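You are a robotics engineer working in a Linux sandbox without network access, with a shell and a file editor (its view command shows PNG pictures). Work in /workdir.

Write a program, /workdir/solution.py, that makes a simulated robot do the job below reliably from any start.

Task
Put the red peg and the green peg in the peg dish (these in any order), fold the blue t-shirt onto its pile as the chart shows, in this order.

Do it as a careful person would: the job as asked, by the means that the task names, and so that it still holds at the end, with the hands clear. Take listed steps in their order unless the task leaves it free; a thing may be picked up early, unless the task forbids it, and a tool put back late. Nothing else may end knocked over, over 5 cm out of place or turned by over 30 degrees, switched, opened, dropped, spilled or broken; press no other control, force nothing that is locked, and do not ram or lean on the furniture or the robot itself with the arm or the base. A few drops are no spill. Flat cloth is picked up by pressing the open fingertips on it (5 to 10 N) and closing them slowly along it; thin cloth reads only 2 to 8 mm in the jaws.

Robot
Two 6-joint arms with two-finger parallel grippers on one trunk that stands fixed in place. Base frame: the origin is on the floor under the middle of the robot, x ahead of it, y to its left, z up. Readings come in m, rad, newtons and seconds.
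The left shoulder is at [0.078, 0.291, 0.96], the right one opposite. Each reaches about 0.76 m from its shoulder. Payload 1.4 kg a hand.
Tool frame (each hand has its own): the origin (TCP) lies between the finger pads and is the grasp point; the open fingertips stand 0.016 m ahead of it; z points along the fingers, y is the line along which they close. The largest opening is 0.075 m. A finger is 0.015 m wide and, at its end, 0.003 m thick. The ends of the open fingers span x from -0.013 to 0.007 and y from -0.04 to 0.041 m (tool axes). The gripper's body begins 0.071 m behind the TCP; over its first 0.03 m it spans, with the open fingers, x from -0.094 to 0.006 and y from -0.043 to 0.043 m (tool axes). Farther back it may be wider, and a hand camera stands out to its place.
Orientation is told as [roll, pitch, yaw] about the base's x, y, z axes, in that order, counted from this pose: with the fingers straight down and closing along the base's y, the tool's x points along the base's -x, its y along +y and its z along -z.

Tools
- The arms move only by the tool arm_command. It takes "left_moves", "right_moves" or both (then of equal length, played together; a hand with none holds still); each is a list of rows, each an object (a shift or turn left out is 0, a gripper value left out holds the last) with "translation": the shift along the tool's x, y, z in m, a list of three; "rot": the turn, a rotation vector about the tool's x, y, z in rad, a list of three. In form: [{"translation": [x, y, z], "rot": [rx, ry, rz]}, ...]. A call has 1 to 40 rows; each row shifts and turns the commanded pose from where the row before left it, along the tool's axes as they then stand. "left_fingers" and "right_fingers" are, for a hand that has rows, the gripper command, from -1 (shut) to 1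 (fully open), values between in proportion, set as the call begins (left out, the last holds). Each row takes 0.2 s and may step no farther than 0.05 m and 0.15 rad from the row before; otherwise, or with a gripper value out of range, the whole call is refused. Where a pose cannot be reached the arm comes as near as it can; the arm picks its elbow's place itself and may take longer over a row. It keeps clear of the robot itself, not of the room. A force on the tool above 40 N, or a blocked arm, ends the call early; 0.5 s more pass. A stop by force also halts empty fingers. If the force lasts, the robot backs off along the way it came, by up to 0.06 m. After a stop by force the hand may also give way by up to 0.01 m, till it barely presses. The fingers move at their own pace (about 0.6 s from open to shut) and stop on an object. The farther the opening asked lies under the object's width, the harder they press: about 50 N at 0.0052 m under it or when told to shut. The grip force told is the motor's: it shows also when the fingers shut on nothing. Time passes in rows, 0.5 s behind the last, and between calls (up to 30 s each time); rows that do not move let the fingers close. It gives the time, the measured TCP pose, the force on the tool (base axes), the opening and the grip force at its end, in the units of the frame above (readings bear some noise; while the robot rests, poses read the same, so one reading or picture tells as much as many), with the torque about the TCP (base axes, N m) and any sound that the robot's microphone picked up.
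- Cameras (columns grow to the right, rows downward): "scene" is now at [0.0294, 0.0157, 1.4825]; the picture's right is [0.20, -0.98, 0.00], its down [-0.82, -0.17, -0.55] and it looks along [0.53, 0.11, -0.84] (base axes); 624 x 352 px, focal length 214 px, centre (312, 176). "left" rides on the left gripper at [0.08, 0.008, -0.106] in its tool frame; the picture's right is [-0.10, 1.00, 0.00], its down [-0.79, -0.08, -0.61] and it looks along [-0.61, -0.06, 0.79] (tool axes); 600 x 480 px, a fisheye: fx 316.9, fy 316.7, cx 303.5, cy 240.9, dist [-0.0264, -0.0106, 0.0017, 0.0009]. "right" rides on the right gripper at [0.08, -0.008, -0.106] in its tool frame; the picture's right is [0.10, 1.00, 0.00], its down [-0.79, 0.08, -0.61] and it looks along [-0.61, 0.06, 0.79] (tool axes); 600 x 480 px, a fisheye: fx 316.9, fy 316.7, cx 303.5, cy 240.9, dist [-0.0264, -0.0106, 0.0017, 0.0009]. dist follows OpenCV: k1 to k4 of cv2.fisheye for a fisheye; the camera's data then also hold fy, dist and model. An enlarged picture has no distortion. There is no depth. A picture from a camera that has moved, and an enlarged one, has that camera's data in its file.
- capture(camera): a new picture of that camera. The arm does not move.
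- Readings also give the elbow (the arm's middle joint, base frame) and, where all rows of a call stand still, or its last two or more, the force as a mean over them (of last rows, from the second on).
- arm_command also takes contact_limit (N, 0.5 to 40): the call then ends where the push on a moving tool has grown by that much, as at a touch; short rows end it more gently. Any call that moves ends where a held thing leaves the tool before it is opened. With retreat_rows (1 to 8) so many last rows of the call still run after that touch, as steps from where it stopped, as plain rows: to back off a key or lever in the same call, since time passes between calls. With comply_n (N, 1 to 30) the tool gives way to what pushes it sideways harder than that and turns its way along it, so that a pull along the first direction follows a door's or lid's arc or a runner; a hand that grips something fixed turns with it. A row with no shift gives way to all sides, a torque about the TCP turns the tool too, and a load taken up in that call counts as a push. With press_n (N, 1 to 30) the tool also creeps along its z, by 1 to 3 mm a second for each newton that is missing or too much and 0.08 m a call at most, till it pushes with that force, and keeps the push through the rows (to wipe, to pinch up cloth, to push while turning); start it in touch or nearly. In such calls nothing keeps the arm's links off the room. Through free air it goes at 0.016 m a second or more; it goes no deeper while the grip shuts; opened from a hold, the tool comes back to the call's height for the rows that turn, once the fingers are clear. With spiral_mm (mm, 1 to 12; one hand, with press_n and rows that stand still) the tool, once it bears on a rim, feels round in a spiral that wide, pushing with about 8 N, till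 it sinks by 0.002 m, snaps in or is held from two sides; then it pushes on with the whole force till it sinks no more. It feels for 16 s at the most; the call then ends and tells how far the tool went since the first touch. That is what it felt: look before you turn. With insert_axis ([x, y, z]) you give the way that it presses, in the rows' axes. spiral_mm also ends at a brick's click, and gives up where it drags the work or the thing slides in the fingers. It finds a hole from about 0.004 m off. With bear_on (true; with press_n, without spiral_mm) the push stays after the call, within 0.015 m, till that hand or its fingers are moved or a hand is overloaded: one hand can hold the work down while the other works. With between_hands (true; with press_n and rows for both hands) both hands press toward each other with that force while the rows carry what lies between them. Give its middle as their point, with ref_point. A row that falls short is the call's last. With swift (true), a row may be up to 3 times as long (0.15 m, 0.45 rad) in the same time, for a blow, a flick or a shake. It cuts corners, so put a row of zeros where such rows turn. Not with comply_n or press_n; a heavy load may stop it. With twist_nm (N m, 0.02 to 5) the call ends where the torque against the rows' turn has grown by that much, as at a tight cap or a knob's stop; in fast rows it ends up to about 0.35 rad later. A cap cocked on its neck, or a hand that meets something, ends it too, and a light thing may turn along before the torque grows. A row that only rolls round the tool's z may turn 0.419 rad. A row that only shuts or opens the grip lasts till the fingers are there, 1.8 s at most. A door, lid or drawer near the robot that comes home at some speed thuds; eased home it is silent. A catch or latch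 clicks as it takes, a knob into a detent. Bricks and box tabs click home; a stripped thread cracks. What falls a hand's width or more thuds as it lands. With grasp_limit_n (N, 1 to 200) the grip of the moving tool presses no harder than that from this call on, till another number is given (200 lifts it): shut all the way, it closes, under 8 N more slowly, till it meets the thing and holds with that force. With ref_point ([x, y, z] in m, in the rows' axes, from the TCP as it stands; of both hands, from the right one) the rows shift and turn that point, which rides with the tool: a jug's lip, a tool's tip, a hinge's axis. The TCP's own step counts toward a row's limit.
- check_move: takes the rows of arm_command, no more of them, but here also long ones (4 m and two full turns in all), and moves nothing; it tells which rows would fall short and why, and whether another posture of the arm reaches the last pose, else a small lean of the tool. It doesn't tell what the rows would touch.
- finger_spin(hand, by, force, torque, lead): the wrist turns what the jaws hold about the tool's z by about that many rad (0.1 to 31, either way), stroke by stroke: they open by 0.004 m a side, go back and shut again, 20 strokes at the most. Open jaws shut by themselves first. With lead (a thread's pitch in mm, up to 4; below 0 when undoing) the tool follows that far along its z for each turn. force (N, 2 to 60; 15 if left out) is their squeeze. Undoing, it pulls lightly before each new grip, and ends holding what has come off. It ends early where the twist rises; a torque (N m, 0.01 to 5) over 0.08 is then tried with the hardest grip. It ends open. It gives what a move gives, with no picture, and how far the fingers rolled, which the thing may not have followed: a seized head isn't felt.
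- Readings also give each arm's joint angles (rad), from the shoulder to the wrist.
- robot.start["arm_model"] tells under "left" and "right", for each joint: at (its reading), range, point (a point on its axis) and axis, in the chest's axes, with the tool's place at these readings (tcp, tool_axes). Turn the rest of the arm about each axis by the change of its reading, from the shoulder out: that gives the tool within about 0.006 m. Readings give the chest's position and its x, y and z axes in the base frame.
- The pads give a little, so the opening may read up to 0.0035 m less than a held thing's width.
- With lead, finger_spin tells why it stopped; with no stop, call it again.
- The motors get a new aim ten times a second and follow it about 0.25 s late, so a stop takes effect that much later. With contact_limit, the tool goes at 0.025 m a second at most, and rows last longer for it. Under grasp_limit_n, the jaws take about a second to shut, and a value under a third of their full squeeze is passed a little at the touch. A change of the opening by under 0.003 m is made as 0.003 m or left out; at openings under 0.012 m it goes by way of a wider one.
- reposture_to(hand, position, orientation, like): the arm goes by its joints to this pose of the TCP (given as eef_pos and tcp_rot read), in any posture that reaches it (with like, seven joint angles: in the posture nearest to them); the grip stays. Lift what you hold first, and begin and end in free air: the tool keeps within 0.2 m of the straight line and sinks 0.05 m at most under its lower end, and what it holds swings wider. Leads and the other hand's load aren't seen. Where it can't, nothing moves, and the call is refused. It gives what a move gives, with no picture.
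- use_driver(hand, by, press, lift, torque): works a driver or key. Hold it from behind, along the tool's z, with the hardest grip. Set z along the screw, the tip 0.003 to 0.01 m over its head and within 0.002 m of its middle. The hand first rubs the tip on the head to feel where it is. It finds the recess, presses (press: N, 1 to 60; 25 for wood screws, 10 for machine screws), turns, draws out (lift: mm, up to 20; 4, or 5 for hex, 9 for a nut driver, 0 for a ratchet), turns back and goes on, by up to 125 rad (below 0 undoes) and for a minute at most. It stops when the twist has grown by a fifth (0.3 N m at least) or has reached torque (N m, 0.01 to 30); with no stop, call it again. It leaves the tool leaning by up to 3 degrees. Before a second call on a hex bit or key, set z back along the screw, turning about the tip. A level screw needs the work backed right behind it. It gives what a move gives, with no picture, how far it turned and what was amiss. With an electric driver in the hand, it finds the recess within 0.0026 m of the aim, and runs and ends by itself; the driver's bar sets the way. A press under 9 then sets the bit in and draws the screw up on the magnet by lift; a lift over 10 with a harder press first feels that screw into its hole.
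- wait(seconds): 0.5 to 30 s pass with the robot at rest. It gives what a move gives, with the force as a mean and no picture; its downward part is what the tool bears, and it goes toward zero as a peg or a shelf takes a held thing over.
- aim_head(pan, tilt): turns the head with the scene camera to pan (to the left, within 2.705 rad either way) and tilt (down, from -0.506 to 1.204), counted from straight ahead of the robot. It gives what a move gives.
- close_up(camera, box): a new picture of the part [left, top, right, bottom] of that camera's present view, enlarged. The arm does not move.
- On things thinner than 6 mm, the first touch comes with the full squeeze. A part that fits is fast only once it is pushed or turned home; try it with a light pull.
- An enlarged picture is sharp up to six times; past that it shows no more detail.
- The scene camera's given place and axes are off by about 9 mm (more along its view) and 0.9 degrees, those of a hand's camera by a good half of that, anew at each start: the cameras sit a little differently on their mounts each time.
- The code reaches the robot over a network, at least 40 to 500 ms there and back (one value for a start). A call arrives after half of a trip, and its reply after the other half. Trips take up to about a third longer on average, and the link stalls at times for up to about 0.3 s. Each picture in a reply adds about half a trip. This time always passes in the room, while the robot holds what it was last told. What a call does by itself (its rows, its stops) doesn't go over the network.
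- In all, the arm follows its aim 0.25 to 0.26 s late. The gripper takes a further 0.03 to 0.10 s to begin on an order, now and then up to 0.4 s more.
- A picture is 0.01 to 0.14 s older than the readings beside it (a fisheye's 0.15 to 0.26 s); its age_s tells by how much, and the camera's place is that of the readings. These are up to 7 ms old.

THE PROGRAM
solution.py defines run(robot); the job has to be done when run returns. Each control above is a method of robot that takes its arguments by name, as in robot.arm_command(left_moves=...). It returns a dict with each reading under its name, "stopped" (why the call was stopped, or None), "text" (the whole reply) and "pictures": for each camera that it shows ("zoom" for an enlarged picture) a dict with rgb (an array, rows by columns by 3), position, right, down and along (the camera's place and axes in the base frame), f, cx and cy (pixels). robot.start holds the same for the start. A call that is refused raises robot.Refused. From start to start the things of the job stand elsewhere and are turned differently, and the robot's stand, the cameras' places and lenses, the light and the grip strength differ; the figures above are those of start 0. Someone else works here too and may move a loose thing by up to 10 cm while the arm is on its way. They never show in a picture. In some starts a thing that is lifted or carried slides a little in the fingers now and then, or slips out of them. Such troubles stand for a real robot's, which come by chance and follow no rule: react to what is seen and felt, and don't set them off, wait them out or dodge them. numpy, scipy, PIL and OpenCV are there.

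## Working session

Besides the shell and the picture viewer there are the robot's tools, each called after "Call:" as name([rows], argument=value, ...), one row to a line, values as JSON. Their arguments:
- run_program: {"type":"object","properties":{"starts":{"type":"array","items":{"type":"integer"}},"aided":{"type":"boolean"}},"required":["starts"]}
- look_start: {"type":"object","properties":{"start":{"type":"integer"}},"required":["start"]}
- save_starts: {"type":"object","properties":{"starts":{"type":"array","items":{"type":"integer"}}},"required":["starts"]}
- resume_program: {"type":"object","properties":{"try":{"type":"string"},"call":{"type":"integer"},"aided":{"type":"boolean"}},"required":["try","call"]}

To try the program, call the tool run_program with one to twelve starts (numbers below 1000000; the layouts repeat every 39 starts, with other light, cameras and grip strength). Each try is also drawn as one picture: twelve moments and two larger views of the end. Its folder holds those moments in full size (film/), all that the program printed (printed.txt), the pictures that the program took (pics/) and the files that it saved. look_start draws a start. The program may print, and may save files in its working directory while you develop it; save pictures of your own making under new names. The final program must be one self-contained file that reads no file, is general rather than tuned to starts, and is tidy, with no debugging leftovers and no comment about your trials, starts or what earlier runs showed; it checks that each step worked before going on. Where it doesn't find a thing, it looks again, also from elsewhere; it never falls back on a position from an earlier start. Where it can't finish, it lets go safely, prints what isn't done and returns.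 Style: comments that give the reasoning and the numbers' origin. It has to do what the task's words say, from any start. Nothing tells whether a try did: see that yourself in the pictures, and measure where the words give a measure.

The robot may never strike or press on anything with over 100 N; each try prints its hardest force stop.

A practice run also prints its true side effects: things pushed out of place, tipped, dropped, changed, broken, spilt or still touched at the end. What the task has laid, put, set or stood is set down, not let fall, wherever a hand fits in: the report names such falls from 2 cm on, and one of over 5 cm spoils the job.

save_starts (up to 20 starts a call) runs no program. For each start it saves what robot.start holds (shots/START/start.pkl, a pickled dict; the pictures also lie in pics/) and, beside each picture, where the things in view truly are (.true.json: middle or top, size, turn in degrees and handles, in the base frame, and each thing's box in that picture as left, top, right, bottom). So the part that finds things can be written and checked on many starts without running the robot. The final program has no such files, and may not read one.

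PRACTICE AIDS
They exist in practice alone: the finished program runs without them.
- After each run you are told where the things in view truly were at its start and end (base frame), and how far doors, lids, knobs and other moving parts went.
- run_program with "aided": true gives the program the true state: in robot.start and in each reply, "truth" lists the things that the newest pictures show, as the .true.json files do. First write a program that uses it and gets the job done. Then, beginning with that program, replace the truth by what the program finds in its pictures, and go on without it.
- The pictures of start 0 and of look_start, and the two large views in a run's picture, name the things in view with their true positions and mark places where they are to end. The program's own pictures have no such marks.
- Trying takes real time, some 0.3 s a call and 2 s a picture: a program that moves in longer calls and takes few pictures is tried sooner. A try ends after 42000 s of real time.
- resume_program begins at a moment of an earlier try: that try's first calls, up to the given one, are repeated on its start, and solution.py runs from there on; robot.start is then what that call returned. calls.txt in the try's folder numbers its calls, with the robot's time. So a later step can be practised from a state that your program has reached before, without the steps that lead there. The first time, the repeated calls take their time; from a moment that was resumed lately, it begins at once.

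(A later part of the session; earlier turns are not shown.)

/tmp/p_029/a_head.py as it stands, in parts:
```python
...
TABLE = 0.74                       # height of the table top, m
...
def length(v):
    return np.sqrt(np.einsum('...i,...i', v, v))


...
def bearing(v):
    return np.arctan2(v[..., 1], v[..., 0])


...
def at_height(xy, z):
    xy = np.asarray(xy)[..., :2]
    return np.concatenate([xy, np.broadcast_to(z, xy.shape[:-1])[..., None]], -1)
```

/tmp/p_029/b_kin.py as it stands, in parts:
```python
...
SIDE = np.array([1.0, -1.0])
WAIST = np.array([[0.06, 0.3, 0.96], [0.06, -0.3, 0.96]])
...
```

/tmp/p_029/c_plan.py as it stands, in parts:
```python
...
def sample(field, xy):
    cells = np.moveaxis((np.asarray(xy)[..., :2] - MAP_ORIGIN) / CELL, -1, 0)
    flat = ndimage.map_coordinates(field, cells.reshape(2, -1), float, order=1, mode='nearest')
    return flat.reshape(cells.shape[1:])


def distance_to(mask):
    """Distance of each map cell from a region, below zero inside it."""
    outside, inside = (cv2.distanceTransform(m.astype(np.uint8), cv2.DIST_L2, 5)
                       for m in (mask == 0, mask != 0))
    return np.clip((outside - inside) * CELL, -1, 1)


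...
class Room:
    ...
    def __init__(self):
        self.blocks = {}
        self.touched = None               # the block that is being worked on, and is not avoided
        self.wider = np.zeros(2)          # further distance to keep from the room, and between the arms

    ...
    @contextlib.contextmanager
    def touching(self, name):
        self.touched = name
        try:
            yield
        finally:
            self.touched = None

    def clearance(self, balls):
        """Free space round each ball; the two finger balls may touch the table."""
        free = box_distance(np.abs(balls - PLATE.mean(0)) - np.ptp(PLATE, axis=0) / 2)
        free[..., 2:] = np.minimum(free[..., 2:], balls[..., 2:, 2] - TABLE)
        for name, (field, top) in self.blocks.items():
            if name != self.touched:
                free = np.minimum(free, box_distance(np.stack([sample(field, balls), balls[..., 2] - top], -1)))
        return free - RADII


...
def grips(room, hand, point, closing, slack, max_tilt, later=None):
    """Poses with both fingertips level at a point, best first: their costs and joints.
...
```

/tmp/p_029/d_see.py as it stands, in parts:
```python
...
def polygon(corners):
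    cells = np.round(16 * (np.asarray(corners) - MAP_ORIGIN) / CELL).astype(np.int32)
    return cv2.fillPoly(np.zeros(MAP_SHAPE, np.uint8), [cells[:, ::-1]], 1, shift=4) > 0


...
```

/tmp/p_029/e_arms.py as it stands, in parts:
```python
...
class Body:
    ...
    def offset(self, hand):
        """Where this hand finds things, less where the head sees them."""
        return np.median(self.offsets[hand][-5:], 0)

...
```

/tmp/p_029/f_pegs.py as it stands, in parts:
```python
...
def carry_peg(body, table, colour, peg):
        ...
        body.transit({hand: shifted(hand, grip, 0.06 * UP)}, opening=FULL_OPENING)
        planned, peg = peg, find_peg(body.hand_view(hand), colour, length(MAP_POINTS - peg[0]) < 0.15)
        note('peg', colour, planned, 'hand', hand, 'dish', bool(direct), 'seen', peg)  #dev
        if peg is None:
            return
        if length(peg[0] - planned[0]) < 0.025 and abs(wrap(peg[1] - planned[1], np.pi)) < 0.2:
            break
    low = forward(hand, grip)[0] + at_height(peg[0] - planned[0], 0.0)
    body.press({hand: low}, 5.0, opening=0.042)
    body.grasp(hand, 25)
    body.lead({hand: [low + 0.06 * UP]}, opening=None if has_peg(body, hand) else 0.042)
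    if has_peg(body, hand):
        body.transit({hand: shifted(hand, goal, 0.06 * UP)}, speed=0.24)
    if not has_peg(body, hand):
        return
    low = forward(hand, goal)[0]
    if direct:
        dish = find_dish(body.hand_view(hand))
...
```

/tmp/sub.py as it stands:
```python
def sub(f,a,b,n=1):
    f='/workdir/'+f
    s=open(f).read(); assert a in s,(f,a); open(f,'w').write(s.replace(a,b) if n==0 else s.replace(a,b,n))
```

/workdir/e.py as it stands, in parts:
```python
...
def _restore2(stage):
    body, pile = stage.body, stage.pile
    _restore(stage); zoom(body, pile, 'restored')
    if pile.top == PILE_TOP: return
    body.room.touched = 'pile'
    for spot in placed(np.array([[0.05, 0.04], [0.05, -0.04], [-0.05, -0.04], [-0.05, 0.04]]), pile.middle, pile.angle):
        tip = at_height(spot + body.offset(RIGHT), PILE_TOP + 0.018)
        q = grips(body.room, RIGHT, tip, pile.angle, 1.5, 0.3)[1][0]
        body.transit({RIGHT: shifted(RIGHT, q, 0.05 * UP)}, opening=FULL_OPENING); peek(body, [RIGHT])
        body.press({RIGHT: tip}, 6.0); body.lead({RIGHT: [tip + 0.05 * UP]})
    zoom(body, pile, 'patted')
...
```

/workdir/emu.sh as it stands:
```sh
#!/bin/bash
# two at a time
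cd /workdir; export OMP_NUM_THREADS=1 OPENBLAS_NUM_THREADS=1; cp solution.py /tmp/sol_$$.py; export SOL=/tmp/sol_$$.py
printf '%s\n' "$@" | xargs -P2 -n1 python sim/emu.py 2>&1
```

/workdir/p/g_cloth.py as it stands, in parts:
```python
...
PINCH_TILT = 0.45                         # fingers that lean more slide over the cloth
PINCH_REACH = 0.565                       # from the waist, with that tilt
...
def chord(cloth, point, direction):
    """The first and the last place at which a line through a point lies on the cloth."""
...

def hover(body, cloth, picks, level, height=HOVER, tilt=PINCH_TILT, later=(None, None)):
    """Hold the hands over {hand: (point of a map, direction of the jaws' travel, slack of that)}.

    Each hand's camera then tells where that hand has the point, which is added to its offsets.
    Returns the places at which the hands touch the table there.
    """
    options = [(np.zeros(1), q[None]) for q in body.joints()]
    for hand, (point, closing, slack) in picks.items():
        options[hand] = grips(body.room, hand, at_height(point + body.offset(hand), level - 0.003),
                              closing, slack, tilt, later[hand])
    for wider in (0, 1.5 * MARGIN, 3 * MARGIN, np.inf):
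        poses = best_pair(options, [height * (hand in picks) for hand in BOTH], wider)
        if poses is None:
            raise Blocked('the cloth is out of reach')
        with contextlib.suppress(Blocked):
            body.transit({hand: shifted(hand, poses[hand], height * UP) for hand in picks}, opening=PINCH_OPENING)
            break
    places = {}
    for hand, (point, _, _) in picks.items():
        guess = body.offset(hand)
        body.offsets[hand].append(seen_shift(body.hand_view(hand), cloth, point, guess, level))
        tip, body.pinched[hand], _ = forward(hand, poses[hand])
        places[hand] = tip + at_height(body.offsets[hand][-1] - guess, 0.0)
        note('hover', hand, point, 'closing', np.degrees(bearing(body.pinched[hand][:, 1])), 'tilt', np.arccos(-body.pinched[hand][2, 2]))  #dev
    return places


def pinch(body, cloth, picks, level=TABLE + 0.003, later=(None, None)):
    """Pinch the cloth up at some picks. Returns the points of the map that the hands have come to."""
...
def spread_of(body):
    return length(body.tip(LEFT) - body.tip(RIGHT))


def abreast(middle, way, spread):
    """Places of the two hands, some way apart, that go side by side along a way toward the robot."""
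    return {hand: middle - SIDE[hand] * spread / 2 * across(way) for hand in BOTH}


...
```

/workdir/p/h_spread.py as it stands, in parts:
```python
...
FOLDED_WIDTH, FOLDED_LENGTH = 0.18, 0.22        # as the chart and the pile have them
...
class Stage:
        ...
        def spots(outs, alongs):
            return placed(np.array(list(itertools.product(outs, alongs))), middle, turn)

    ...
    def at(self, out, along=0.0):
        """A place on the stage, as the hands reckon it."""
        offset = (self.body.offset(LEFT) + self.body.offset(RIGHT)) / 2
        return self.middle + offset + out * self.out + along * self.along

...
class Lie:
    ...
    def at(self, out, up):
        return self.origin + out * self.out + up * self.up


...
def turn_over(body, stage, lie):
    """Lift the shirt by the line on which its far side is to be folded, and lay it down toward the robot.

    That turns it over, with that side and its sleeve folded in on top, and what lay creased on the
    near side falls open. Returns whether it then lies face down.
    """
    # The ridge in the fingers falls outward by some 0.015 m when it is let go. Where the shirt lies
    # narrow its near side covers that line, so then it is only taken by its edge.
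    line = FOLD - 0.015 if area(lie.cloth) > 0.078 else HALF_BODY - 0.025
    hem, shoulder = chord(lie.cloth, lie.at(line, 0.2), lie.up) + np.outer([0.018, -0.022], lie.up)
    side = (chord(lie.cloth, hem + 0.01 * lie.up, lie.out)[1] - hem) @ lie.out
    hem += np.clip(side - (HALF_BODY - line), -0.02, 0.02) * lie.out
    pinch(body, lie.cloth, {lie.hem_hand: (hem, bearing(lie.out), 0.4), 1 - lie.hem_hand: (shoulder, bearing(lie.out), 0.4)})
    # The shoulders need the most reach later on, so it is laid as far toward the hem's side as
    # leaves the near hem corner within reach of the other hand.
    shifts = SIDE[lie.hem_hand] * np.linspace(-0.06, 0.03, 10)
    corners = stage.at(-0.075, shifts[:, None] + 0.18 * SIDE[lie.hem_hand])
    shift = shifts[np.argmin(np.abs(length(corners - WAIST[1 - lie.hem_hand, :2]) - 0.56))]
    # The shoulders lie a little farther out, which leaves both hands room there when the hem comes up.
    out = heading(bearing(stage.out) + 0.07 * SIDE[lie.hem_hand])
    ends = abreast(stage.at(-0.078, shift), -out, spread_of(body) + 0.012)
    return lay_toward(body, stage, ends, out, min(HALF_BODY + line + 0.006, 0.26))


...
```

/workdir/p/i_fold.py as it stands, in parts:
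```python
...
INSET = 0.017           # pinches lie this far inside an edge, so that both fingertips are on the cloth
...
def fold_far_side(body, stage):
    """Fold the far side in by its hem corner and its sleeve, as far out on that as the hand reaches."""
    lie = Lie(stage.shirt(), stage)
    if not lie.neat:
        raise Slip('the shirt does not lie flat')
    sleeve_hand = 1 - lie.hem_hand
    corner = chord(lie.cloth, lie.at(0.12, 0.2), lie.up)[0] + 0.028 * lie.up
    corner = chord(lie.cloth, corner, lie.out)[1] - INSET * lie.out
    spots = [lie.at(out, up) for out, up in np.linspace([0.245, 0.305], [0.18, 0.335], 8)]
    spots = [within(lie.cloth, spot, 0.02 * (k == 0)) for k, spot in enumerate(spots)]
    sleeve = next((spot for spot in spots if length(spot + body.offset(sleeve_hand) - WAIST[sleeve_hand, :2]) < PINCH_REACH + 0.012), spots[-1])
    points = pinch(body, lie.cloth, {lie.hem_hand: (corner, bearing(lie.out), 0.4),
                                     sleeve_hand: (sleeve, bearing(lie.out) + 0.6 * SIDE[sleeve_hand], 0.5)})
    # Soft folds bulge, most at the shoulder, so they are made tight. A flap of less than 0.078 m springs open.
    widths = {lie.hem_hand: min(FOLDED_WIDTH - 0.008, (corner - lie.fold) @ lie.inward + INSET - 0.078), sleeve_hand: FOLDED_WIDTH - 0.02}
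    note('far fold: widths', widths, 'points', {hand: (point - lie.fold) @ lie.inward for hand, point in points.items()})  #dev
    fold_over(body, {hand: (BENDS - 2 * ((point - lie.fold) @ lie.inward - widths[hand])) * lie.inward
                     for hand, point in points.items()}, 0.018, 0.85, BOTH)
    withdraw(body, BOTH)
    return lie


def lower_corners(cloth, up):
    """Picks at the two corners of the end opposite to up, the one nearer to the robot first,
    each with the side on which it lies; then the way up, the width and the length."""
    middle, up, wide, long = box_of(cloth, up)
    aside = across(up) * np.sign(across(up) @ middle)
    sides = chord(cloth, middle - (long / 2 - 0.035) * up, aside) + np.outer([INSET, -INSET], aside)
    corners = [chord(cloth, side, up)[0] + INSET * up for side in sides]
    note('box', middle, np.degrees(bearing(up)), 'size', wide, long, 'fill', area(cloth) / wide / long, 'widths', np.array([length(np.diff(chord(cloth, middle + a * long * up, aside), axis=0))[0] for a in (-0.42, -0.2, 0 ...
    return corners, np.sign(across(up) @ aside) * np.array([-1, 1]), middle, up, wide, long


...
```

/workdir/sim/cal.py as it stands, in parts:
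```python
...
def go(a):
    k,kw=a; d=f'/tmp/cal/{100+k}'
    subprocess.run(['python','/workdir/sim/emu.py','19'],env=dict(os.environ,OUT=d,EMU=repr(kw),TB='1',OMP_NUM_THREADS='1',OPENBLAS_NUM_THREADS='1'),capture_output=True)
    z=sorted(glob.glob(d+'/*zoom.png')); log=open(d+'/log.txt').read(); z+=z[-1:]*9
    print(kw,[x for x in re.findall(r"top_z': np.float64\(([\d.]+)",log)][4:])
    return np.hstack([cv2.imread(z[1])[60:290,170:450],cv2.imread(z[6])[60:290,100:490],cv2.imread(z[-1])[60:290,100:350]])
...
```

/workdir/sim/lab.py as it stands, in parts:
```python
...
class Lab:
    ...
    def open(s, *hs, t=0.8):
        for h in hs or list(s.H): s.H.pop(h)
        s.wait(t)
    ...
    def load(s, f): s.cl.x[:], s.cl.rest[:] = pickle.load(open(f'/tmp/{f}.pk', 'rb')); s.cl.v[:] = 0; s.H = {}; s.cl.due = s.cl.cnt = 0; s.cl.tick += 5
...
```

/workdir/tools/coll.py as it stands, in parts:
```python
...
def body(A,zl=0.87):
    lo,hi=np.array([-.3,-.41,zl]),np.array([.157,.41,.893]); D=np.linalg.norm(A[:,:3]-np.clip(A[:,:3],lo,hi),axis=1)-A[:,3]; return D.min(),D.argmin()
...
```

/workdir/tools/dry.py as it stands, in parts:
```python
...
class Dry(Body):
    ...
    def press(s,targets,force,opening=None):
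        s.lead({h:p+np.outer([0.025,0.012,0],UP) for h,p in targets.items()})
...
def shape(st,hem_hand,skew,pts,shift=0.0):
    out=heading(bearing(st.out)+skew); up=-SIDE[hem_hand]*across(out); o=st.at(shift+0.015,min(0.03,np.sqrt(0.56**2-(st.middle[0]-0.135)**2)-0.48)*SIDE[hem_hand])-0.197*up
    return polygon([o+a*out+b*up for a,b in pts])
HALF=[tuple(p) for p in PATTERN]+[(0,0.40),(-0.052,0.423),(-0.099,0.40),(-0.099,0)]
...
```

```bash
cd /workdir && cat > /tmp/ed.py <<'E'
from sub import sub
sub('p/i_fold.py','''    sleeve = next((spot for spot in spots if length(spot + body.offset(sleeve_hand) - WAIST[sleeve_hand, :2]) < PINCH_REACH + 0.012), spots[-1])
    points = pinch(body, lie.cloth, {lie.hem_hand: (corner, bearing(lie.out), 0.4),
                                     sleeve_hand: (sleeve, bearing(lie.out) + 0.6 * SIDE[sleeve_hand], 0.5)})''','''    picks = [(spot, bearing(lie.out) + 0.6 * SIDE[sleeve_hand], 0.5) for spot in spots]
    sleeve = next((pick for pick in picks if reaches(body, sleeve_hand, *pick)), picks[-1])
    points = pinch(body, lie.cloth, {lie.hem_hand: (corner, bearing(lie.out), 0.4), sleeve_hand: sleeve})''')
sub('p/g_cloth.py','''def hover(body,''','''def reaches(body, hand, point, closing, slack):
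    """Whether a hand can pinch there; a grip that tilts too much or is hemmed in costs more than 2."""
    return np.any(grips(body.room, hand, at_height(point + body.offset(hand), TABLE), closing, slack, PINCH_TILT)[0] < 2)


def hover(body,''')
E
PYTHONPATH=/tmp python /tmp/ed.py; ./build.sh; python tools/dry.py f "(0.07,)" 4 11 25 32 2 3 5 7 | sed 's/np.float64//g'; (FLAT=1 TB=300 EMU="dict(kc=30,Lb=.009,yld=4)" timeout 500 ./emu.sh 11 25 | tail -20)
```

```text
4 x 0.39 y 0.00 a -0.0 hem 0 skew 0.07: . . . . . gap 99 min 104 [(5, (0.0)), (130, (0.45))]
4 x 0.39 y 0.00 a -0.0 hem 1 skew -0.07: . . . . . gap 99 min 104 [(175, (0.0)), (46, (0.45))]
11 x 0.38 y 0.00 a -0.0 hem 0 skew 0.07: . . . . . gap 93 min 97 [(5, (0.0)), (130, (0.45))]
11 x 0.38 y 0.00 a -0.0 hem 1 skew -0.07: . . . . . gap 94 min 99 [(175, (0.0)), (50, (0.45))]
25 x 0.38 y -0.01 a -0.0 hem 0 skew 0.07: . . . . . gap 140 min 141 [(5, (0.0)), (-5, (0.3))]
25 x 0.38 y -0.01 a -0.0 hem 1 skew -0.07: . . . . . gap 139 min 144 [(175, (0.0)), (-171, (0.38))]
32 x 0.38 y 0.02 a -0.0 hem 0 skew 0.07:  gap  min 0 []the cloth is out of reach
32 x 0.38 y 0.02 a -0.0 hem 1 skew -0.07: . . . . . gap 156 min 156 [(175, (0.0)), (-167, (0.45))]
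2 x 0.38 y 0.00 a -0.0 hem 0 skew 0.07: . . . . . gap 93 min 97 [(5, (0.0)), (130, (0.45))]
2 x 0.38 y 0.00 a -0.0 hem 1 skew -0.07: . . . . . gap 94 min 99 [(175, (0.0)), (50, (0.45))]
3 x 0.38 y 0.06 a -0.0 hem 0 skew 0.07: . . . . . gap 131 min 131 [(5, (0.0)), (122, (0.67))]
3 x 0.38 y 0.06 a -0.0 hem 1 skew -0.07: . . . . . gap 91 min 77 [(175, (0.0)), (58, (0.45))]
5 x 0.38 y 0.00 a -0.0 hem 0 skew 0.07: . . . . . gap 93 min 97 [(5, (0.0)), (130, (0.45))]
5 x 0.38 y 0.00 a -0.0 hem 1 skew -0.07: . . . . . gap 94 min 99 [(175, (0.0)), (50, (0.45))]
7 x 0.44 y 0.00 a -0.0 hem 0 skew 0.07: . . . . . gap 132 min 121 [(-175, (0.0)), (122, (0.53))]
7 x 0.44 y 0.00 a -0.0 hem 1 skew -0.07: . . . . . gap 130 min 124 [(-5, (0.0)), (54, (0.52))]
25 t=165 awake 39 calls 140 real 40 [(95.7, 'arms meet')] pegs [20, 20] 
11 t=175 awake 39 calls 142 real 41 [(54.8, 'arms meet')] pegs [20, 20] 
```

```bash
cd /workdir && python - <<'E'
import pickle,numpy as np
L=pickle.load(open('sim/layouts.pkl','rb'))
for n in range(39): print(n,np.round(L[n]['chart'],2),np.round(L[n]['front'],2),np.round(L[n]['pile'],2))
E
grep -v "lag mm\|^      [lr] p\|mount\|TRUE" /tmp/emu/11/log.txt | grep -B12 -A8 " t=5[4-9]" | cut -c1-200 | head -70
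```

```text
0 [ 0.85 -0.16  0.36] [0.01 0.38] [ 0.6  -0.37 -1.54]
1 [0.85 0.13 0.13] [0.01 0.34] [ 0.52 -0.21 -1.64]
2 [ 0.77 -0.07  0.23] [0.   0.24] [ 0.46 -0.34 -1.5 ]
3 [ 0.62 -0.15 -0.26] [0.   0.19] [ 0.37 -0.47 -1.62]
4 [0.79 0.05 0.27] [0.01 0.28] [ 0.54 -0.37 -1.76]
5 [ 0.75 -0.02  0.16] [-0.01  0.22] [ 0.47 -0.34 -1.24]
6 [ 0.81  0.04 -0.24] [0.  0.3] [ 0.64 -0.37 -1.36]
7 [ 0.87 -0.08  0.08] [-0.01  0.33] [ 0.56 -0.38 -1.68]
8 [ 0.68  0.12 -0.32] [-0.01  0.18] [ 0.42 -0.22 -1.34]
9 [ 0.67  0.24 -0.11] [0.   0.21] [ 0.46 -0.29 -2.04]
10 [ 0.76  0.18 -0.03] [-0.01  0.26] [ 0.56 -0.24 -1.15]
11 [ 0.76  0.2  -0.06] [0.03 0.21] [ 0.41 -0.15 -1.27]
12 [0.64 0.2  0.04] [0.  0.1] [ 0.41 -0.12 -1.45]
13 [ 0.73 -0.03  0.33] [0.   0.23] [ 0.43 -0.19 -1.55]
14 [0.7  0.15 0.09] [0.02 0.2 ] [ 0.36 -0.25 -1.78]
15 [ 0.74 -0.08 -0.22] [-0.02  0.25] [ 0.46 -0.39 -1.54]
16 [ 0.7  -0.3   0.35] [0.01 0.22] [ 0.45 -0.55 -1.57]
17 [ 0.77 -0.04 -0.14] [-0.01  0.23] [ 0.56 -0.49 -1.83]
18 [0.66 0.04 0.18] [0.  0.1] [ 0.42 -0.14 -1.27]
19 [ 0.76 -0.01 -0.29] [-0.01  0.24] [ 0.48 -0.41 -2.09]
20 [ 0.74  0.   -0.26] [0.   0.24] [ 0.52 -0.41 -1.59]
21 [0.75 0.11 0.16] [0.  0.1] [ 0.46 -0.1  -1.61]
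22 [ 0.55 -0.42 -0.46] [-0.78  0.15] [ 0.11 -0.41 -2.46]
23 [ 0.62 -0.41 -0.55] [-0.78  0.24] [ 0.24 -0.45 -2.08]
24 [0.85 0.23 0.17] [0.01 0.29] [ 0.56 -0.23 -1.88]
25 [ 0.69  0.09 -0.31] [0.  0.2] [ 0.48 -0.33 -1.45]
26 [ 0.77  0.2  -0.1 ] [0.   0.27] [ 0.46 -0.25 -1.34]
27 [ 0.73 -0.05  0.27] [0.   0.24] [ 0.51 -0.27 -1.94]
28 [0.81 0.05 0.23] [0.   0.29] [ 0.65 -0.37 -1.42]
29 [ 0.62 -0.64 -0.97] [-0.78  0.34] [ 0.17 -0.65 -2.44]
30 [ 0.75 -0.14  0.17] [-0.02  0.28] [ 0.53 -0.4  -1.57]
31 [ 0.76  0.06 -0.15] [0.   0.29] [ 0.51 -0.25 -1.95]
32 [ 0.64 -0.01 -0.13] [0.  0.1] [ 0.43 -0.35 -1.54]
33 [ 0.49 -0.46 -0.81] [-0.79  0.22] [ 0.16 -0.51 -2.5 ]
34 [ 0.8   0.19 -0.05] [-0.02  0.28] [ 0.57 -0.1  -1.82]
35 [0.81 0.12 0.29] [-0.01  0.28] [ 0.56 -0.34 -1.03]
36 [ 0.75 -0.29  0.16] [-0.01  0.22] [ 0.39 -0.52 -2.01]
37 [ 0.66  0.01 -0.25] [0.   0.19] [ 0.41 -0.38 -1.78]
38 [ 0.69 -0.21  0.11] [0.   0.19] [ 0.45 -0.42 -1.54]
 41 t=None cpu 0.0 real 0 capture camera=right
 42 t=46.9 cpu 0.0 real 1 arm_command left_moves=3 left_fingers=-0.2 right_moves=3 right_fingers=-0.2
   # lead fault 0.0018
 43 t=48.0 cpu 0.0 real 0 arm_command left_moves=2 right_moves=2
 44 t=None cpu 0.0 real 0 capture camera=left
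 45 t=None cpu 0.0 real 0 capture camera=right
   # transit fault 0.0001
 46 t=51.7 cpu 0.0 real 0 arm_command left_moves=12 right_moves=12 swift=True
 47 t=None cpu 0.0 real 0 close_up camera=scene box=[178, 127, 445, 272]
   # box [ 0.396 -0.034] 84.0985 size 0.1724 0.412 fill 0.9514 widths [0.138 0.151 0.164 0.178 0.184]
   # pair gap 0.0008 cost 4.411
   # transit fault 0.0017
 48 t=55.3 cpu 0.2 real 0 arm_command left_moves=13 left_fingers=0.07 right_moves=13 right_fingers=0.07 swift=True
 49 t=None cpu 0.0 real 0 capture camera=left
   # shift [-0.008 -0.012] misfit 0.0413
   # hover 0 [ 0.32  -0.222] closing 49.7211 tilt 0.45
 50 t=None cpu 0.1 real 0 capture camera=right
   # shift [-0.032 -0.002] misfit 0.0207
   # hover 1 [ 0.423 -0.227] closing 141.3943 tilt 0.15
   # press fault 0.0062
 51 t=58.6 cpu 0.1 real 0 arm_command left_moves=10 right_moves=10
 52 t=59.9 cpu 0.0 real 1 arm_command left_moves=3 left_fingers=-1.0 right_moves=3 right_fingers=-1.0
 53 t=None cpu 0.0 real 0 capture camera=left
 54 t=None cpu 0.0 real 0 capture camera=right
   # lead fault 0.0071
 55 t=64.0 cpu 0.3 real 3 arm_command left_moves=14 right_moves=14
 56 t=None cpu 0.0 real 0 close_up camera=scene box=[175, 129, 395, 253]
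 57 t=None cpu 0.0 real 0 capture camera=left
 58 t=None cpu 0.0 real 0 capture camera=right
 59 t=66.2 cpu 0.0 real 1 arm_command left_moves=3 left_fingers=-0.2 right_moves=3 right_fingers=-0.2
```

```bash
cd /workdir && cat > /tmp/ed.py <<'E'
from sub import sub
sub('p/h_spread.py','''    ends = abreast(stage.at(-0.078, shift), -out, spread_of(body) + 0.012)
''','''    # It also lies as near to the robot as gives a hand 0.05 m between the far sleeve and the chart.
    room = sample(distance_to(stage.table.chart), stage.at(0.26, shift - 0.1 * SIDE[lie.hem_hand]))
    ends = abreast(stage.at(np.clip(room - 0.05, -0.027, 0) - 0.078, shift), -out, spread_of(body) + 0.012)
''')
sub('tools/dry.py','''    return polygon([o+a*out''','''    o=o+st.out*np.clip(sample(distance_to(st.table.chart),o+0.245*out+0.3*up)-0.05,-0.027,0)
    return polygon([o+a*out''')
sub('p/i_fold.py','''    sides = chord(cloth, middle - (long / 2 - 0.035) * up, aside) + np.outer([INSET, -INSET], aside)
''','''    sides = chord(cloth, middle - (long / 2 - 0.035) * up, aside)
    sides += np.outer([1, -1], aside) * np.clip((length(sides[1] - sides[0]) - 0.14) / 2, 0.01, INSET)      # two hands need 0.14 m
''')
sub('p/i_fold.py','''min(FOLDED_WIDTH - 0.008, (corner - lie.fold) @ lie.inward + INSET - 0.078)''','''np.clip((corner - lie.fold) @ lie.inward + INSET - 0.078, 0.158, 0.172)''')
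E
PYTHONPATH=/tmp python /tmp/ed.py; ./build.sh; python tools/dry.py tfhp "(0.07,)" 32 3 12 18 37 9 8 | sed 's/np.float64//g; s/| \[(array.*//'
```

```text
32 x 0.38 y 0.02 a -0.0 hem 0 skew 0.07: . . . . . . gap 154 min 132 [(5, (0.0)), (-175, (0.0))] | . . . . . gap 130 min 132 [(5, (0.0)), (122, (0.68))] | . 10 . . . gap 26 min 17 [(135, (0.45)), (53, (0.0))] | . . . . . 14 . gap 38 21 min 21 [(140, (0.3)), (37, (0.15))] 
32 x 0.38 y 0.02 a -0.0 hem 1 skew -0.07: . . . . . . gap 154 min 131 [(175, (0.0)), (-5, (0.0))] | . . . . . gap 129 min 127 [(175, (0.0)), (-171, (0.38))] | . . . . . gap 23 min 18 [(38, (0.45)), (127, (0.07))] | . . . . 16 11 . gap 33 16 min 14 [(-120, (0.0)), (57, (0.23))] 
3 x 0.38 y 0.06 a -0.0 hem 0 skew 0.07: . . . . . . gap 155 min 133 [(5, (0.0)), (-175, (0.0))] | . . . . . gap 112 min 113 [(5, (0.0)), (154, (0.45))] | . . . . . gap 29 min 18 [(142, (0.53)), (56, (0.0))] | . . . . 13 . . gap 26 14 min 15 [(141, (0.15)), (39, (0.15))] 
3 x 0.38 y 0.06 a -0.0 hem 1 skew -0.07: . . . . . . gap 154 min 141 [(175, (0.0)), (-5, (0.0))] | . . . . . gap 91 min 77 [(175, (0.0)), (58, (0.45))] | . 11 11 . . gap 24 min 18 [(65, (0.45)), (130, (0.15))] | . . . 19 . . . gap 38 30 min 18 [(-107, (0.3)), (51, (0.23))] 
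12 x 0.38 y 0.00 a -0.0 hem 0 skew 0.07: . . . . . . gap 155 min 145 [(5, (0.0)), (-175, (0.0))] | . . . . . gap 93 min 98 [(5, (0.0)), (130, (0.45))] | . . 13 . . gap 24 min 18 [(122, (0.45)), (53, (0.15))] | . . 9 . . . . gap 41 21 min 21 [(82, (0.45)), (39, (0.22))] 
12 x 0.38 y 0.00 a -0.0 hem 1 skew -0.07: . . . . . . gap 155 min 139 [(175, (0.0)), (-5, (0.0))] | . . . . . gap 122 min 122 [(175, (0.0)), (-171, (0.3))] | . 13 . . . gap 25 min 18 [(48, (0.45)), (124, (0.0))] | . . . . . . . gap 29 10 min 10 [(-100, (0.0)), (51, (0.15))] 
18 x 0.38 y 0.02 a -0.0 hem 0 skew 0.07: . . . . . . gap 154 min 140 [(5, (0.0)), (-175, (0.0))] | . . . . . gap 88 min 94 [(5, (0.0)), (134, (0.45))] | . 10 . . . gap 26 min 17 [(135, (0.45)), (53, (0.0))] | . . . . 10 15 . gap 41 21 min 21 [(140, (0.3)), (37, (0.15))] 
18 x 0.38 y 0.02 a -0.0 hem 1 skew -0.07: . . . . . . gap 154 min 112 [(175, (0.0)), (-5, (0.0))] | . . . . . gap 103 min 97 [(175, (0.0)), (-171, (0.15))] | . . . . . gap 23 min 18 [(38, (0.45)), (127, (0.07))] | . . . . 33 . . gap 25 22 min 17 [(-127, (0.07)), (143, (0.38))] 
37 x 0.38 y 0.03 a -0.0 hem 0 skew 0.07: . . . . . . gap 155 min 133 [(5, (0.0)), (-175, (0.0))] | . . . . . gap 123 min 120 [(5, (0.0)), (167, (0.45))] | . 10 9 . . gap 27 min 12 [(135, (0.45)), (53, (0.0))] | . . . . 10 11 . gap 39 17 min 17 [(141, (0.3)), (39, (0.15))] 
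37 x 0.38 y 0.03 a -0.0 hem 1 skew -0.07: . . . . . . gap 155 min 135 [(175, (0.0)), (-5, (0.0))] | . . . . . gap 121 min 116 [(175, (0.0)), (-171, (0.38))] | . . . . . gap 23 min 18 [(38, (0.45)), (127, (0.08))] | . . . . . . . gap 30 11 min 11 [(-127, (0.15)), (-50, (0.38))] 
9 x 0.38 y 0.02 a -0.0 hem 0 skew 0.07: . . . . . . gap 155 min 145 [(5, (0.0)), (-175, (0.0))] | . . . . . gap 99 min 106 [(5, (0.0)), (134, (0.45))] | . . . . . gap 24 min 18 [(122, (0.45)), (56, (0.08))] | . . 9 . 12 14 . gap 42 23 min 20 [(81, (0.45)), (37, (0.15))] 
9 x 0.38 y 0.02 a -0.0 hem 1 skew -0.07: . . . . . . gap 154 min 84 [(175, (0.0)), (-5, (0.0))] | . . . . . gap 129 min 127 [(175, (0.0)), (-171, (0.38))] | . . . . . gap 23 min 18 [(38, (0.45)), (127, (0.07))] | . . . 22 20 10 . gap 29 12 min 8 [(-120, (0.08)), (57, (0.23))] 
8 x 0.38 y 0.02 a -0.0 hem 0 skew 0.07: . . . . . . gap 154 min 132 [(5, (0.0)), (-175, (0.0))] | . . . . . gap 128 min 133 [(5, (0.0)), (-5, (0.3))] | . 10 . . . gap 26 min 17 [(135, (0.45)), (53, (0.0))] | . . . . . 15 . gap 39 21 min 21 [(140, (0.3)), (37, (0.15))] 
8 x 0.38 y 0.02 a -0.0 hem 1 skew -0.07: . . . . . . gap 154 min 137 [(175, (0.0)), (-5, (0.0))] | . . . . . gap 123 min 119 [(175, (0.0)), (-171, (0.38))] | . . . . . gap 23 min 18 [(38, (0.45)), (127, (0.07))] | . . . . 14 . . gap 25 22 min 19 [(-140, (0.07)), (143, (0.15))] 
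```

```bash
cd /workdir && (TB=300 EMU="dict(kc=30,Lb=.009,yld=4)" timeout 280 ./emu.sh 14 20 | tail; FLAT=-1 TB=300 EMU="dict(kc=30,Lb=.009,yld=4)" timeout 250 ./emu.sh 11 32 | tail); for n in 14 20 11 32; do echo == $n; grep -h "lie:\|ROUND\|SLIP\|Error\|Trouble\|ALL DONE\|box\|far fold\|ON PILE" /tmp/emu/$n/log.txt | grep -v close_up | cut -c1-210; done
```

```text
   # ALL DONE ['the pegs into the dish', 'the shirt onto its pile']
   # TRUE [('folded', [0.518, -0.415], -91), ('peg di', [0.357, 0.332], 127)]

Not done: the shirt onto its pile, since the shirt could not be spread out.
14 t=240 awake 144 calls 184 real 110 [(17.6, 'peg let go 1 mm up'), (39.3, 'peg let go -1 mm up'), (180.0, 'pinch missed')] pegs [15, 26]  lag mm [ 3.  0. -7.] mrad [ -6. -11. -22.  17.   5. -11.]
182 t=None cpu 0.0 real 0 close_up camera=scene box=[307, 153, 465, 304]
   # pile [ 0.357 -0.256] -13.9479 misfit 0.0049
   # ALL DONE ['the shirt onto its pile']
   # TRUE [('folded', [0.37, -0.271], -104), ('peg di', [0.373, 0.557], 91)]

11 t=160 awake 38 calls 138 real 38 [] pegs [20, 20] 
32 t=142 awake 39 calls 127 real 41 [] pegs [20, 20] 
== 14
   # lie: misfit 0.0127 0.0162 mess area 0.0324 hem 1 turn 3.4377 straight 0.094 folds [ 0.023 -0.039] neat False
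   # ROUND diagonal newer 1
   # lie: misfit 0.0113 0.0144 mess area 0.0468 hem 0 turn -4.5837 straight 0.118 folds [ 0.067 -0.054] neat False
   # ROUND diagonal newer 0
   # lie: misfit 0.0113 0.0132 mess area 0.0527 hem 1 turn -10.3132 straight 0.128 folds [-0.091  0.029] neat False
   # ROUND diagonal newer 1
   # ROUND neighbour bare 0.0 tip [0.426 0.036]
   # ROUND diagonal newer 0
   # ROUND neighbour bare 0.0 tip [0.48 0.09]
   # SLIP the cloth is not in the fingers
   # lie: misfit 0.0131 0.0147 mess area 0.0443 hem 0 turn 0.573 straight 0.046 folds [0.09  0.007] neat False
   # ROUND diagonal newer 1
    raise Trouble('the shirt could not be spread out')
Trouble: the shirt could not be spread out
   # ALL DONE ['the shirt onto its pile']
== 20
    raise Trouble('the pegs are not in the dish')
Trouble: the pegs are not in the dish
   # ALL DONE ['the pegs into the dish', 'the shirt onto its pile']
== 11
   # lie: misfit 0.0024 0.0038 sideways area 0.1352 hem 0 turn 0.9167 straight 0.242 folds [0.148 0.156] neat True
   # lie: misfit 0.0023 0.0037 sideways area 0.0972 hem 0 turn 6.8182 straight 0.372 folds [0.068 0.068] neat True
   # lie: misfit 0.0023 0.0037 sideways area 0.0972 hem 0 turn 6.8182 straight 0.366 folds [0.068 0.067] neat True
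   # far fold: widths {0: np.float64(0.158), 1: 0.16} points {0: np.float64(0.20577037794257844), 1: np.float64(0.277745297482739)}
   # box [0.406 0.038] -83.7548 size 0.1738 0.4122 fill 0.9974 widths [0.165 0.166 0.168 0.174 0.188]
   # box [ 0.418 -0.064] -82.0359 size 0.195 0.2108 fill 0.9932 widths [0.192 0.197 0.194 0.187 0.197]
   # TRUE ON PILE {'own_corners': [[0.155, -0.364, -1.025], [0.106, -0.309, -1.025], [0.16, -0.241, -1.02], [0.122, -0.422, -1.032]], 'neck': [0.203, -0.321, -1.048], 'lies_open': None, 'top_z': np.float64(-1.0
   # ALL DONE
== 32
   # lie: misfit 0.0022 0.0042 sideways area 0.1369 hem 0 turn 0.2865 straight 0.246 folds [0.149 0.162] neat False
   # lie: misfit 0.0023 0.0042 sideways area 0.1005 hem 0 turn 9.9122 straight 0.288 folds [0.07  0.079] neat True
   # lie: misfit 0.0023 0.0042 sideways area 0.1006 hem 0 turn 9.9122 straight 0.292 folds [0.07  0.079] neat True
   # far fold: widths {0: np.float64(0.158), 1: 0.16} points {0: np.float64(0.20597880142841463), 1: np.float64(0.28534014964911497)}
   # box [0.351 0.023] -84.0985 size 0.1755 0.4176 fill 0.9948 widths [0.156 0.168 0.176 0.178 0.18 ]
   # box [ 0.363 -0.081] -80.6608 size 0.1935 0.213 fill 0.9966 widths [0.208 0.194 0.194 0.188 0.186]
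   # TRUE ON PILE {'own_corners': [[0.282, -0.31, 0.819], [0.277, -0.384, 0.804], [0.304, -0.386, 0.81], [0.32, -0.301, 0.8]], 'neck': [0.353, -0.354, 0.796], 'lies_open': None, 'top_z': np.float64(0.825), 'siz
   # ALL DONE
```

```bash
cd /workdir && grep -v "lag mm\|^      [lr] p\|mount" /tmp/emu/20/log.txt | cut -c1-220 | head -60; echo; grep -v "lag mm\|mount" /tmp/emu/11/log.txt | sed -n '/box \[ 0.418/,/ON PILE/p' | cut -c1-250 | tail -50
```

```text
   # transit fault 0.0
  1 t=1.9 cpu 0.0 real 0 arm_command left_moves=6 right_moves=6 swift=True
  2 t=2.9 cpu 0.0 real 0 aim_head pan=0.0 tilt=1.0
  3 t=None cpu 0.0 real 0 capture camera=scene
   # transit fault 0.0
  4 t=5.3 cpu 0.6 real 0 arm_command left_moves=7 left_fingers=1.0 swift=True
  5 t=None cpu 0.0 real 0 capture camera=left
   # peg red (array([0.328, 0.18 ]), np.float64(2.1988152101144895)) hand 0 dish True seen (array([0.354, 0.164]), np.float64(2.220803118338335))
   # transit fault 0.0
  6 t=6.7 cpu 0.2 real 0 arm_command left_moves=2 left_fingers=1.0 swift=True
  7 t=None cpu 0.0 real 0 capture camera=left
   # peg red (array([0.354, 0.164]), np.float64(2.220803118338335)) hand 0 dish True seen (array([0.352, 0.164]), np.float64(2.2291271226704126))
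   # press fault 0.001
  8 t=8.5 cpu 0.1 real 0 arm_command left_moves=4 left_fingers=0.12
  9 t=9.4 cpu 0.0 real 0 arm_command left_moves=1 left_fingers=-1.0 grasp_limit_n=25
 10 t=10.3 cpu 0.0 real 0 arm_command left_moves=1 left_fingers=-1.0 grasp_limit_n=25
   # lead fault 0.0005
 11 t=11.4 cpu 0.0 real 0 arm_command left_moves=2
   # transit fault 0.0
 12 t=13.1 cpu 0.0 real 0 arm_command left_moves=5
 13 t=None cpu 0.0 real 0 capture camera=left
   # dish [0.338 0.333] (array([0.371, 0.327]), array([0.128, 0.148]), np.float64(2.231839780987749))
   # press fault 0.0126
 14 t=15.1 cpu 0.1 real 0 arm_command left_moves=5
 15 t=16.0 cpu 0.0 real 0 arm_command left_moves=1
 16 t=16.9 cpu 0.0 real 0 arm_command left_moves=1
 17 t=18.2 cpu 0.0 real 0 arm_command left_moves=3 left_fingers=-0.15 grasp_limit_n=200
   # lead fault 0.0006
 18 t=19.3 cpu 0.0 real 0 arm_command left_moves=2
   # transit fault 0.0
 19 t=21.4 cpu 0.0 real 0 arm_command left_moves=7 swift=True
 20 t=None cpu 0.0 real 0 capture camera=scene
   # transit fault 0.0
 21 t=23.2 cpu 0.4 real 0 arm_command right_moves=4 right_fingers=1.0 swift=True
 22 t=None cpu 0.0 real 0 capture camera=right
   # peg green (array([ 0.355, -0.392]), np.float64(1.4974865096817427)) hand 1 dish False seen (array([ 0.374, -0.405]), np.float64(1.4724930500201299))
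   # press fault 0.0166
 23 t=25.2 cpu 0.1 real 0 arm_command right_moves=5 right_fingers=0.12
 24 t=26.1 cpu 0.0 real 0 arm_command right_moves=1 right_fingers=0.12
 25 t=27.0 cpu 0.0 real 0 arm_command right_moves=1 right_fingers=0.12
 26 t=27.9 cpu 0.0 real 0 arm_command right_moves=1 right_fingers=-1.0 grasp_limit_n=25
 27 t=28.8 cpu 0.0 real 0 arm_command right_moves=1 right_fingers=-1.0 grasp_limit_n=25
   # lead fault 0.0015
 28 t=29.9 cpu 0.0 real 0 arm_command right_moves=2 right_fingers=0.12
   # transit fault 0.0005
 29 t=31.4 cpu 0.0 real 0 arm_command right_moves=4 swift=True
 30 t=None cpu 0.0 real 0 capture camera=scene
   # transit fault 0.0
 31 t=33.2 cpu 0.4 real 0 arm_command right_moves=4 right_fingers=1.0 swift=True
 32 t=None cpu 0.0 real 0 capture camera=right
   # peg green (array([ 0.355, -0.392]), np.float64(1.4939608355899185)) hand 1 dish False seen (array([ 0.374, -0.405]), np.float64(1.4690909261227518))
   # press fault 0.0166
 33 t=35.2 cpu 0.1 real 0 arm_command right_moves=5 right_fingers=0.12
 34 t=36.1 cpu 0.0 real 0 arm_command right_moves=1 right_fingers=-1.0 grasp_limit_n=25
 35 t=37.0 cpu 0.0 real 0 arm_command right_moves=1 right_fingers=-1.0 grasp_limit_n=25
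   # lead fault 0.0015
 36 t=38.1 cpu 0.0 real 0 arm_command right_moves=2 right_fingers=0.12
   # transit fault 0.0005
 37 t=39.6 cpu 0.0 real 0 arm_command right_moves=4 swift=True
 38 t=None cpu 0.0 real 0 capture camera=scene

 87 t=102.6 cpu 0.2 real 0 arm_command left_moves=7 left_fingers=0.07 right_moves=7 right_fingers=0.07 swift=True
      l p=[0.305 0.013 0.832] F=[-1.0, 0.8, 1.1] w=0.04
      r p=[0.464 0.025 0.838] F=[-3.2, -2.0, 0.2] w=0.04
 88 t=None cpu 0.0 real 0 capture camera=left
   # shift [-0.012 -0.003] misfit 0.018
   # hover 0 [0.324 0.009] closing 60.7219 tilt 0.45
 89 t=None cpu 0.1 real 0 capture camera=right
   # shift [-0.044 -0.012] misfit 0.0381
   # hover 1 [0.49  0.028] closing 43.5331 tilt 0.075
   # press fault 0.0044
 90 t=105.7 cpu 0.1 real 0 arm_command left_moves=9 right_moves=9
      l p=[0.301 0.012 0.762] F=[-0.2, 0.2, 7.4] w=0.04
      r p=[0.444 0.011 0.76 ] F=[-1.6, 0.3, 4.9] w=0.04
 91 t=107.0 cpu 0.0 real 1 arm_command left_moves=3 left_fingers=-1.0 right_moves=3 right_fingers=-1.0
      l p=[0.301 0.012 0.762] F=[-2.1, -0.3, 6.7] w=0.0084
      r p=[0.444 0.011 0.76 ] F=[0.6, 0.3, 4.4] w=0.011
 92 t=None cpu 0.0 real 0 capture camera=left
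 93 t=None cpu 0.0 real 0 capture camera=right
   # fold reads 0.0084 0.011
   # lead fault 0.0018
 94 t=111.5 cpu 0.1 real 4 arm_command left_moves=16 right_moves=16
      l p=[ 0.495 -0.137  1.03 ] F=[-0.8, -3.5, 1.3] w=0.0084
      r p=[ 0.529 -0.32   1.03 ] F=[-0.7, 2.1, 0.5] w=0.011
 95 t=None cpu 0.0 real 0 close_up camera=scene box=[277, 73, 497, 197]
   # TRUE package hung {'own_corners': [[0.465, -0.241, 0.908], [0.459, -0.325, 0.942], [0.517, -0.285, 0.901], [0.462, -0.208, 0.874]], 'neck': [0.549, -0.253, 0.838], 'lies_open': None, 'top_z': np.float64(1.052), 'size': None, 'centre': [0.506, -0
 96 t=None cpu 0.0 real 0 capture camera=left
 97 t=None cpu 0.0 real 0 capture camera=right
   # lead fault 0.0094
 98 t=115.9 cpu 0.1 real 3 arm_command left_moves=14 right_moves=14
      l p=[ 0.298 -0.188  0.826] F=[1.4, 0.3, -0.2] w=0.0084
      r p=[ 0.313 -0.365  0.812] F=[-0.1, 3.6, 2.4] w=0.011
 99 t=None cpu 0.0 real 0 close_up camera=scene box=[293, 147, 513, 271]
   # TRUE package laid {'own_corners': [[0.337, -0.275, 0.783], [0.312, -0.353, 0.782], [0.392, -0.352, 0.783], [0.37, -0.201, 0.791]], 'neck': [0.478, -0.284, 0.788], 'lies_open': None, 'top_z': np.float64(0.835), 'size': None, 'centre': [0.337, -0.
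100 t=None cpu 0.0 real 0 capture camera=left
101 t=None cpu 0.0 real 0 capture camera=right
102 t=118.1 cpu 0.0 real 1 arm_command left_moves=3 left_fingers=-0.2 right_moves=3 right_fingers=-0.2
      l p=[ 0.297 -0.175  0.818] F=[0.4, 0.3, 1.4] w=0.03
      r p=[ 0.317 -0.374  0.814] F=[-2.6, -0.1, -1.4] w=0.03
   # lead fault 0.0022
103 t=119.2 cpu 0.0 real 1 arm_command left_moves=2 right_moves=2
      l p=[ 0.285 -0.158  0.868] F=[-1.6, 2.6, -0.4] w=0.03
      r p=[ 0.306 -0.37   0.866] F=[0.6, 0.5, -0.6] w=0.03
104 t=None cpu 0.0 real 0 capture camera=left
105 t=None cpu 0.0 real 0 capture camera=right
   # transit fault 0.0009
106 t=122.9 cpu 0.0 real 0 arm_command left_moves=12 right_moves=12 swift=True
      l p=[0.162 0.473 1.039] F=[-0.5, -0.6, -2.4] w=0.03
      r p=[ 0.16 -0.47  1.04] F=[-1.0, -2.0, 1.2] w=0.03
107 t=None cpu 0.0 real 0 close_up camera=scene box=[341, 156, 442, 245]
   # TRUE ON PILE {'own_corners': [[0.155, -0.364, -1.025], [0.106, -0.309, -1.025], [0.16, -0.241, -1.02], [0.122, -0.422, -1.032]], 'neck': [0.203, -0.321, -1.048], 'lies_open': None, 'top_z': np.float64(-1.001), 'size': None, 'centre': [0.106, -0.
```

```bash
cd /workdir && cat > /tmp/ed.py <<'E'
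from sub import sub
sub('p/c_plan.py','''self.touched = None               # the block that is being worked on, and is not avoided''','''self.touched = ()                 # the blocks that are being worked on, and are not avoided''')
sub('p/c_plan.py','''    def touching(self, name):
        self.touched = name
        try:
            yield
        finally:
            self.touched = None''','''    def touching(self, *names):
        self.touched = names
        try:
            yield
        finally:
            self.touched = ()''')
sub('p/c_plan.py','if name != self.touched:','if name not in self.touched:')
sub('p/f_pegs.py','''    body.press({hand: low}, 5.0, opening=0.042)
''','''    with body.room.touching('pile', 'dish'):        # the grip was planned clear of them, as the head sees all three
        body.press({hand: low}, 5.0, opening=0.042)
''')
sub('e.py',"body.room.touched = 'pile'","body.room.touched = ('pile',)")
E
PYTHONPATH=/tmp python /tmp/ed.py; ./build.sh; TB=300 EMU="dict(kc=30,Lb=.009,yld=4)" timeout 100 ./emu.sh 20 36 | tail -3; grep -h "peg \|stage\|lie:" /tmp/emu/{20,36}/log.txt | cut -c1-150; cp -r p /tmp/p_030
```

```text
   # ALL DONE ['the shirt onto its pile']
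   # TRUE [('folded', [0.518, -0.415], -91), ('peg di', [0.353, 0.326], 134)]

   # peg red (array([0.328, 0.18 ]), np.float64(2.1988152101144895)) hand 0 dish True seen (array([0.354, 0.164]), np.float64(2.220803118338335))
   # peg red (array([0.354, 0.164]), np.float64(2.220803118338335)) hand 0 dish True seen (array([0.352, 0.164]), np.float64(2.2291271226704126))
   # peg green (array([ 0.355, -0.392]), np.float64(1.4974865096817427)) hand 1 dish False seen (array([ 0.374, -0.405]), np.float64(1.472493050020129
   # peg green (array([0.301, 0.003]), np.float64(-2.79836863600241)) hand 0 dish True seen (array([ 0.323, -0.012]), np.float64(-2.8219638240282428))
   # peg green (array([ 0.323, -0.012]), np.float64(-2.8219638240282428)) hand 0 dish True seen (array([ 0.323, -0.011]), np.float64(-2.81322213289737
   # stage [0.38 0.  ] -0.0 cost 0.0243
   # lie: misfit 0.0125 0.0156 mess area 0.0325 hem 0 turn 25.7831 straight 0.056 folds [-0.08  -0.012] neat False
   # lie: misfit 0.0113 0.0154 mess area 0.0712 hem 1 turn 22.9183 straight 0.11 folds [0.177 0.052] neat False
   # lie: misfit 0.0113 0.0155 mess area 0.0712 hem 1 turn 22.9183 straight 0.108 folds [0.177 0.051] neat False
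   # lie: misfit 0.0117 0.0155 mess area 0.0665 hem 0 turn 21.7724 straight 0.142 folds [-0.007  0.123] neat False
    fold_shirt(body, stage)
    spread_out(body, stage)
   # TRUE [('folded', [0.518, -0.415], -91), ('peg di', [0.353, 0.326], 134)]
   # peg red (array([0.412, 0.116]), np.float64(2.9577994260367535)) hand 0 dish True seen (array([0.42 , 0.113]), np.float64(2.9184107648746935))
   # peg green (array([ 0.305, -0.319]), np.float64(1.840539522122047)) hand 1 dish True seen (array([ 0.326, -0.317]), np.float64(1.850221252575761))
   # stage [0.38 0.  ] -0.0 cost 0.0243
   # lie: misfit 0.0126 0.016 mess area 0.0329 hem 1 turn 16.0428 straight 0.076 folds [ 0.058 -0.041] neat False
   # lie: misfit 0.011 0.0114 mess area 0.0624 hem 1 turn 4.0107 straight 0.224 folds [ 0.037 -0.033] neat False
   # lie: misfit 0.0124 0.0139 mess area 0.0449 hem 1 turn -9.7403 straight 0.136 folds [ 0.006 -0.007] neat False
```

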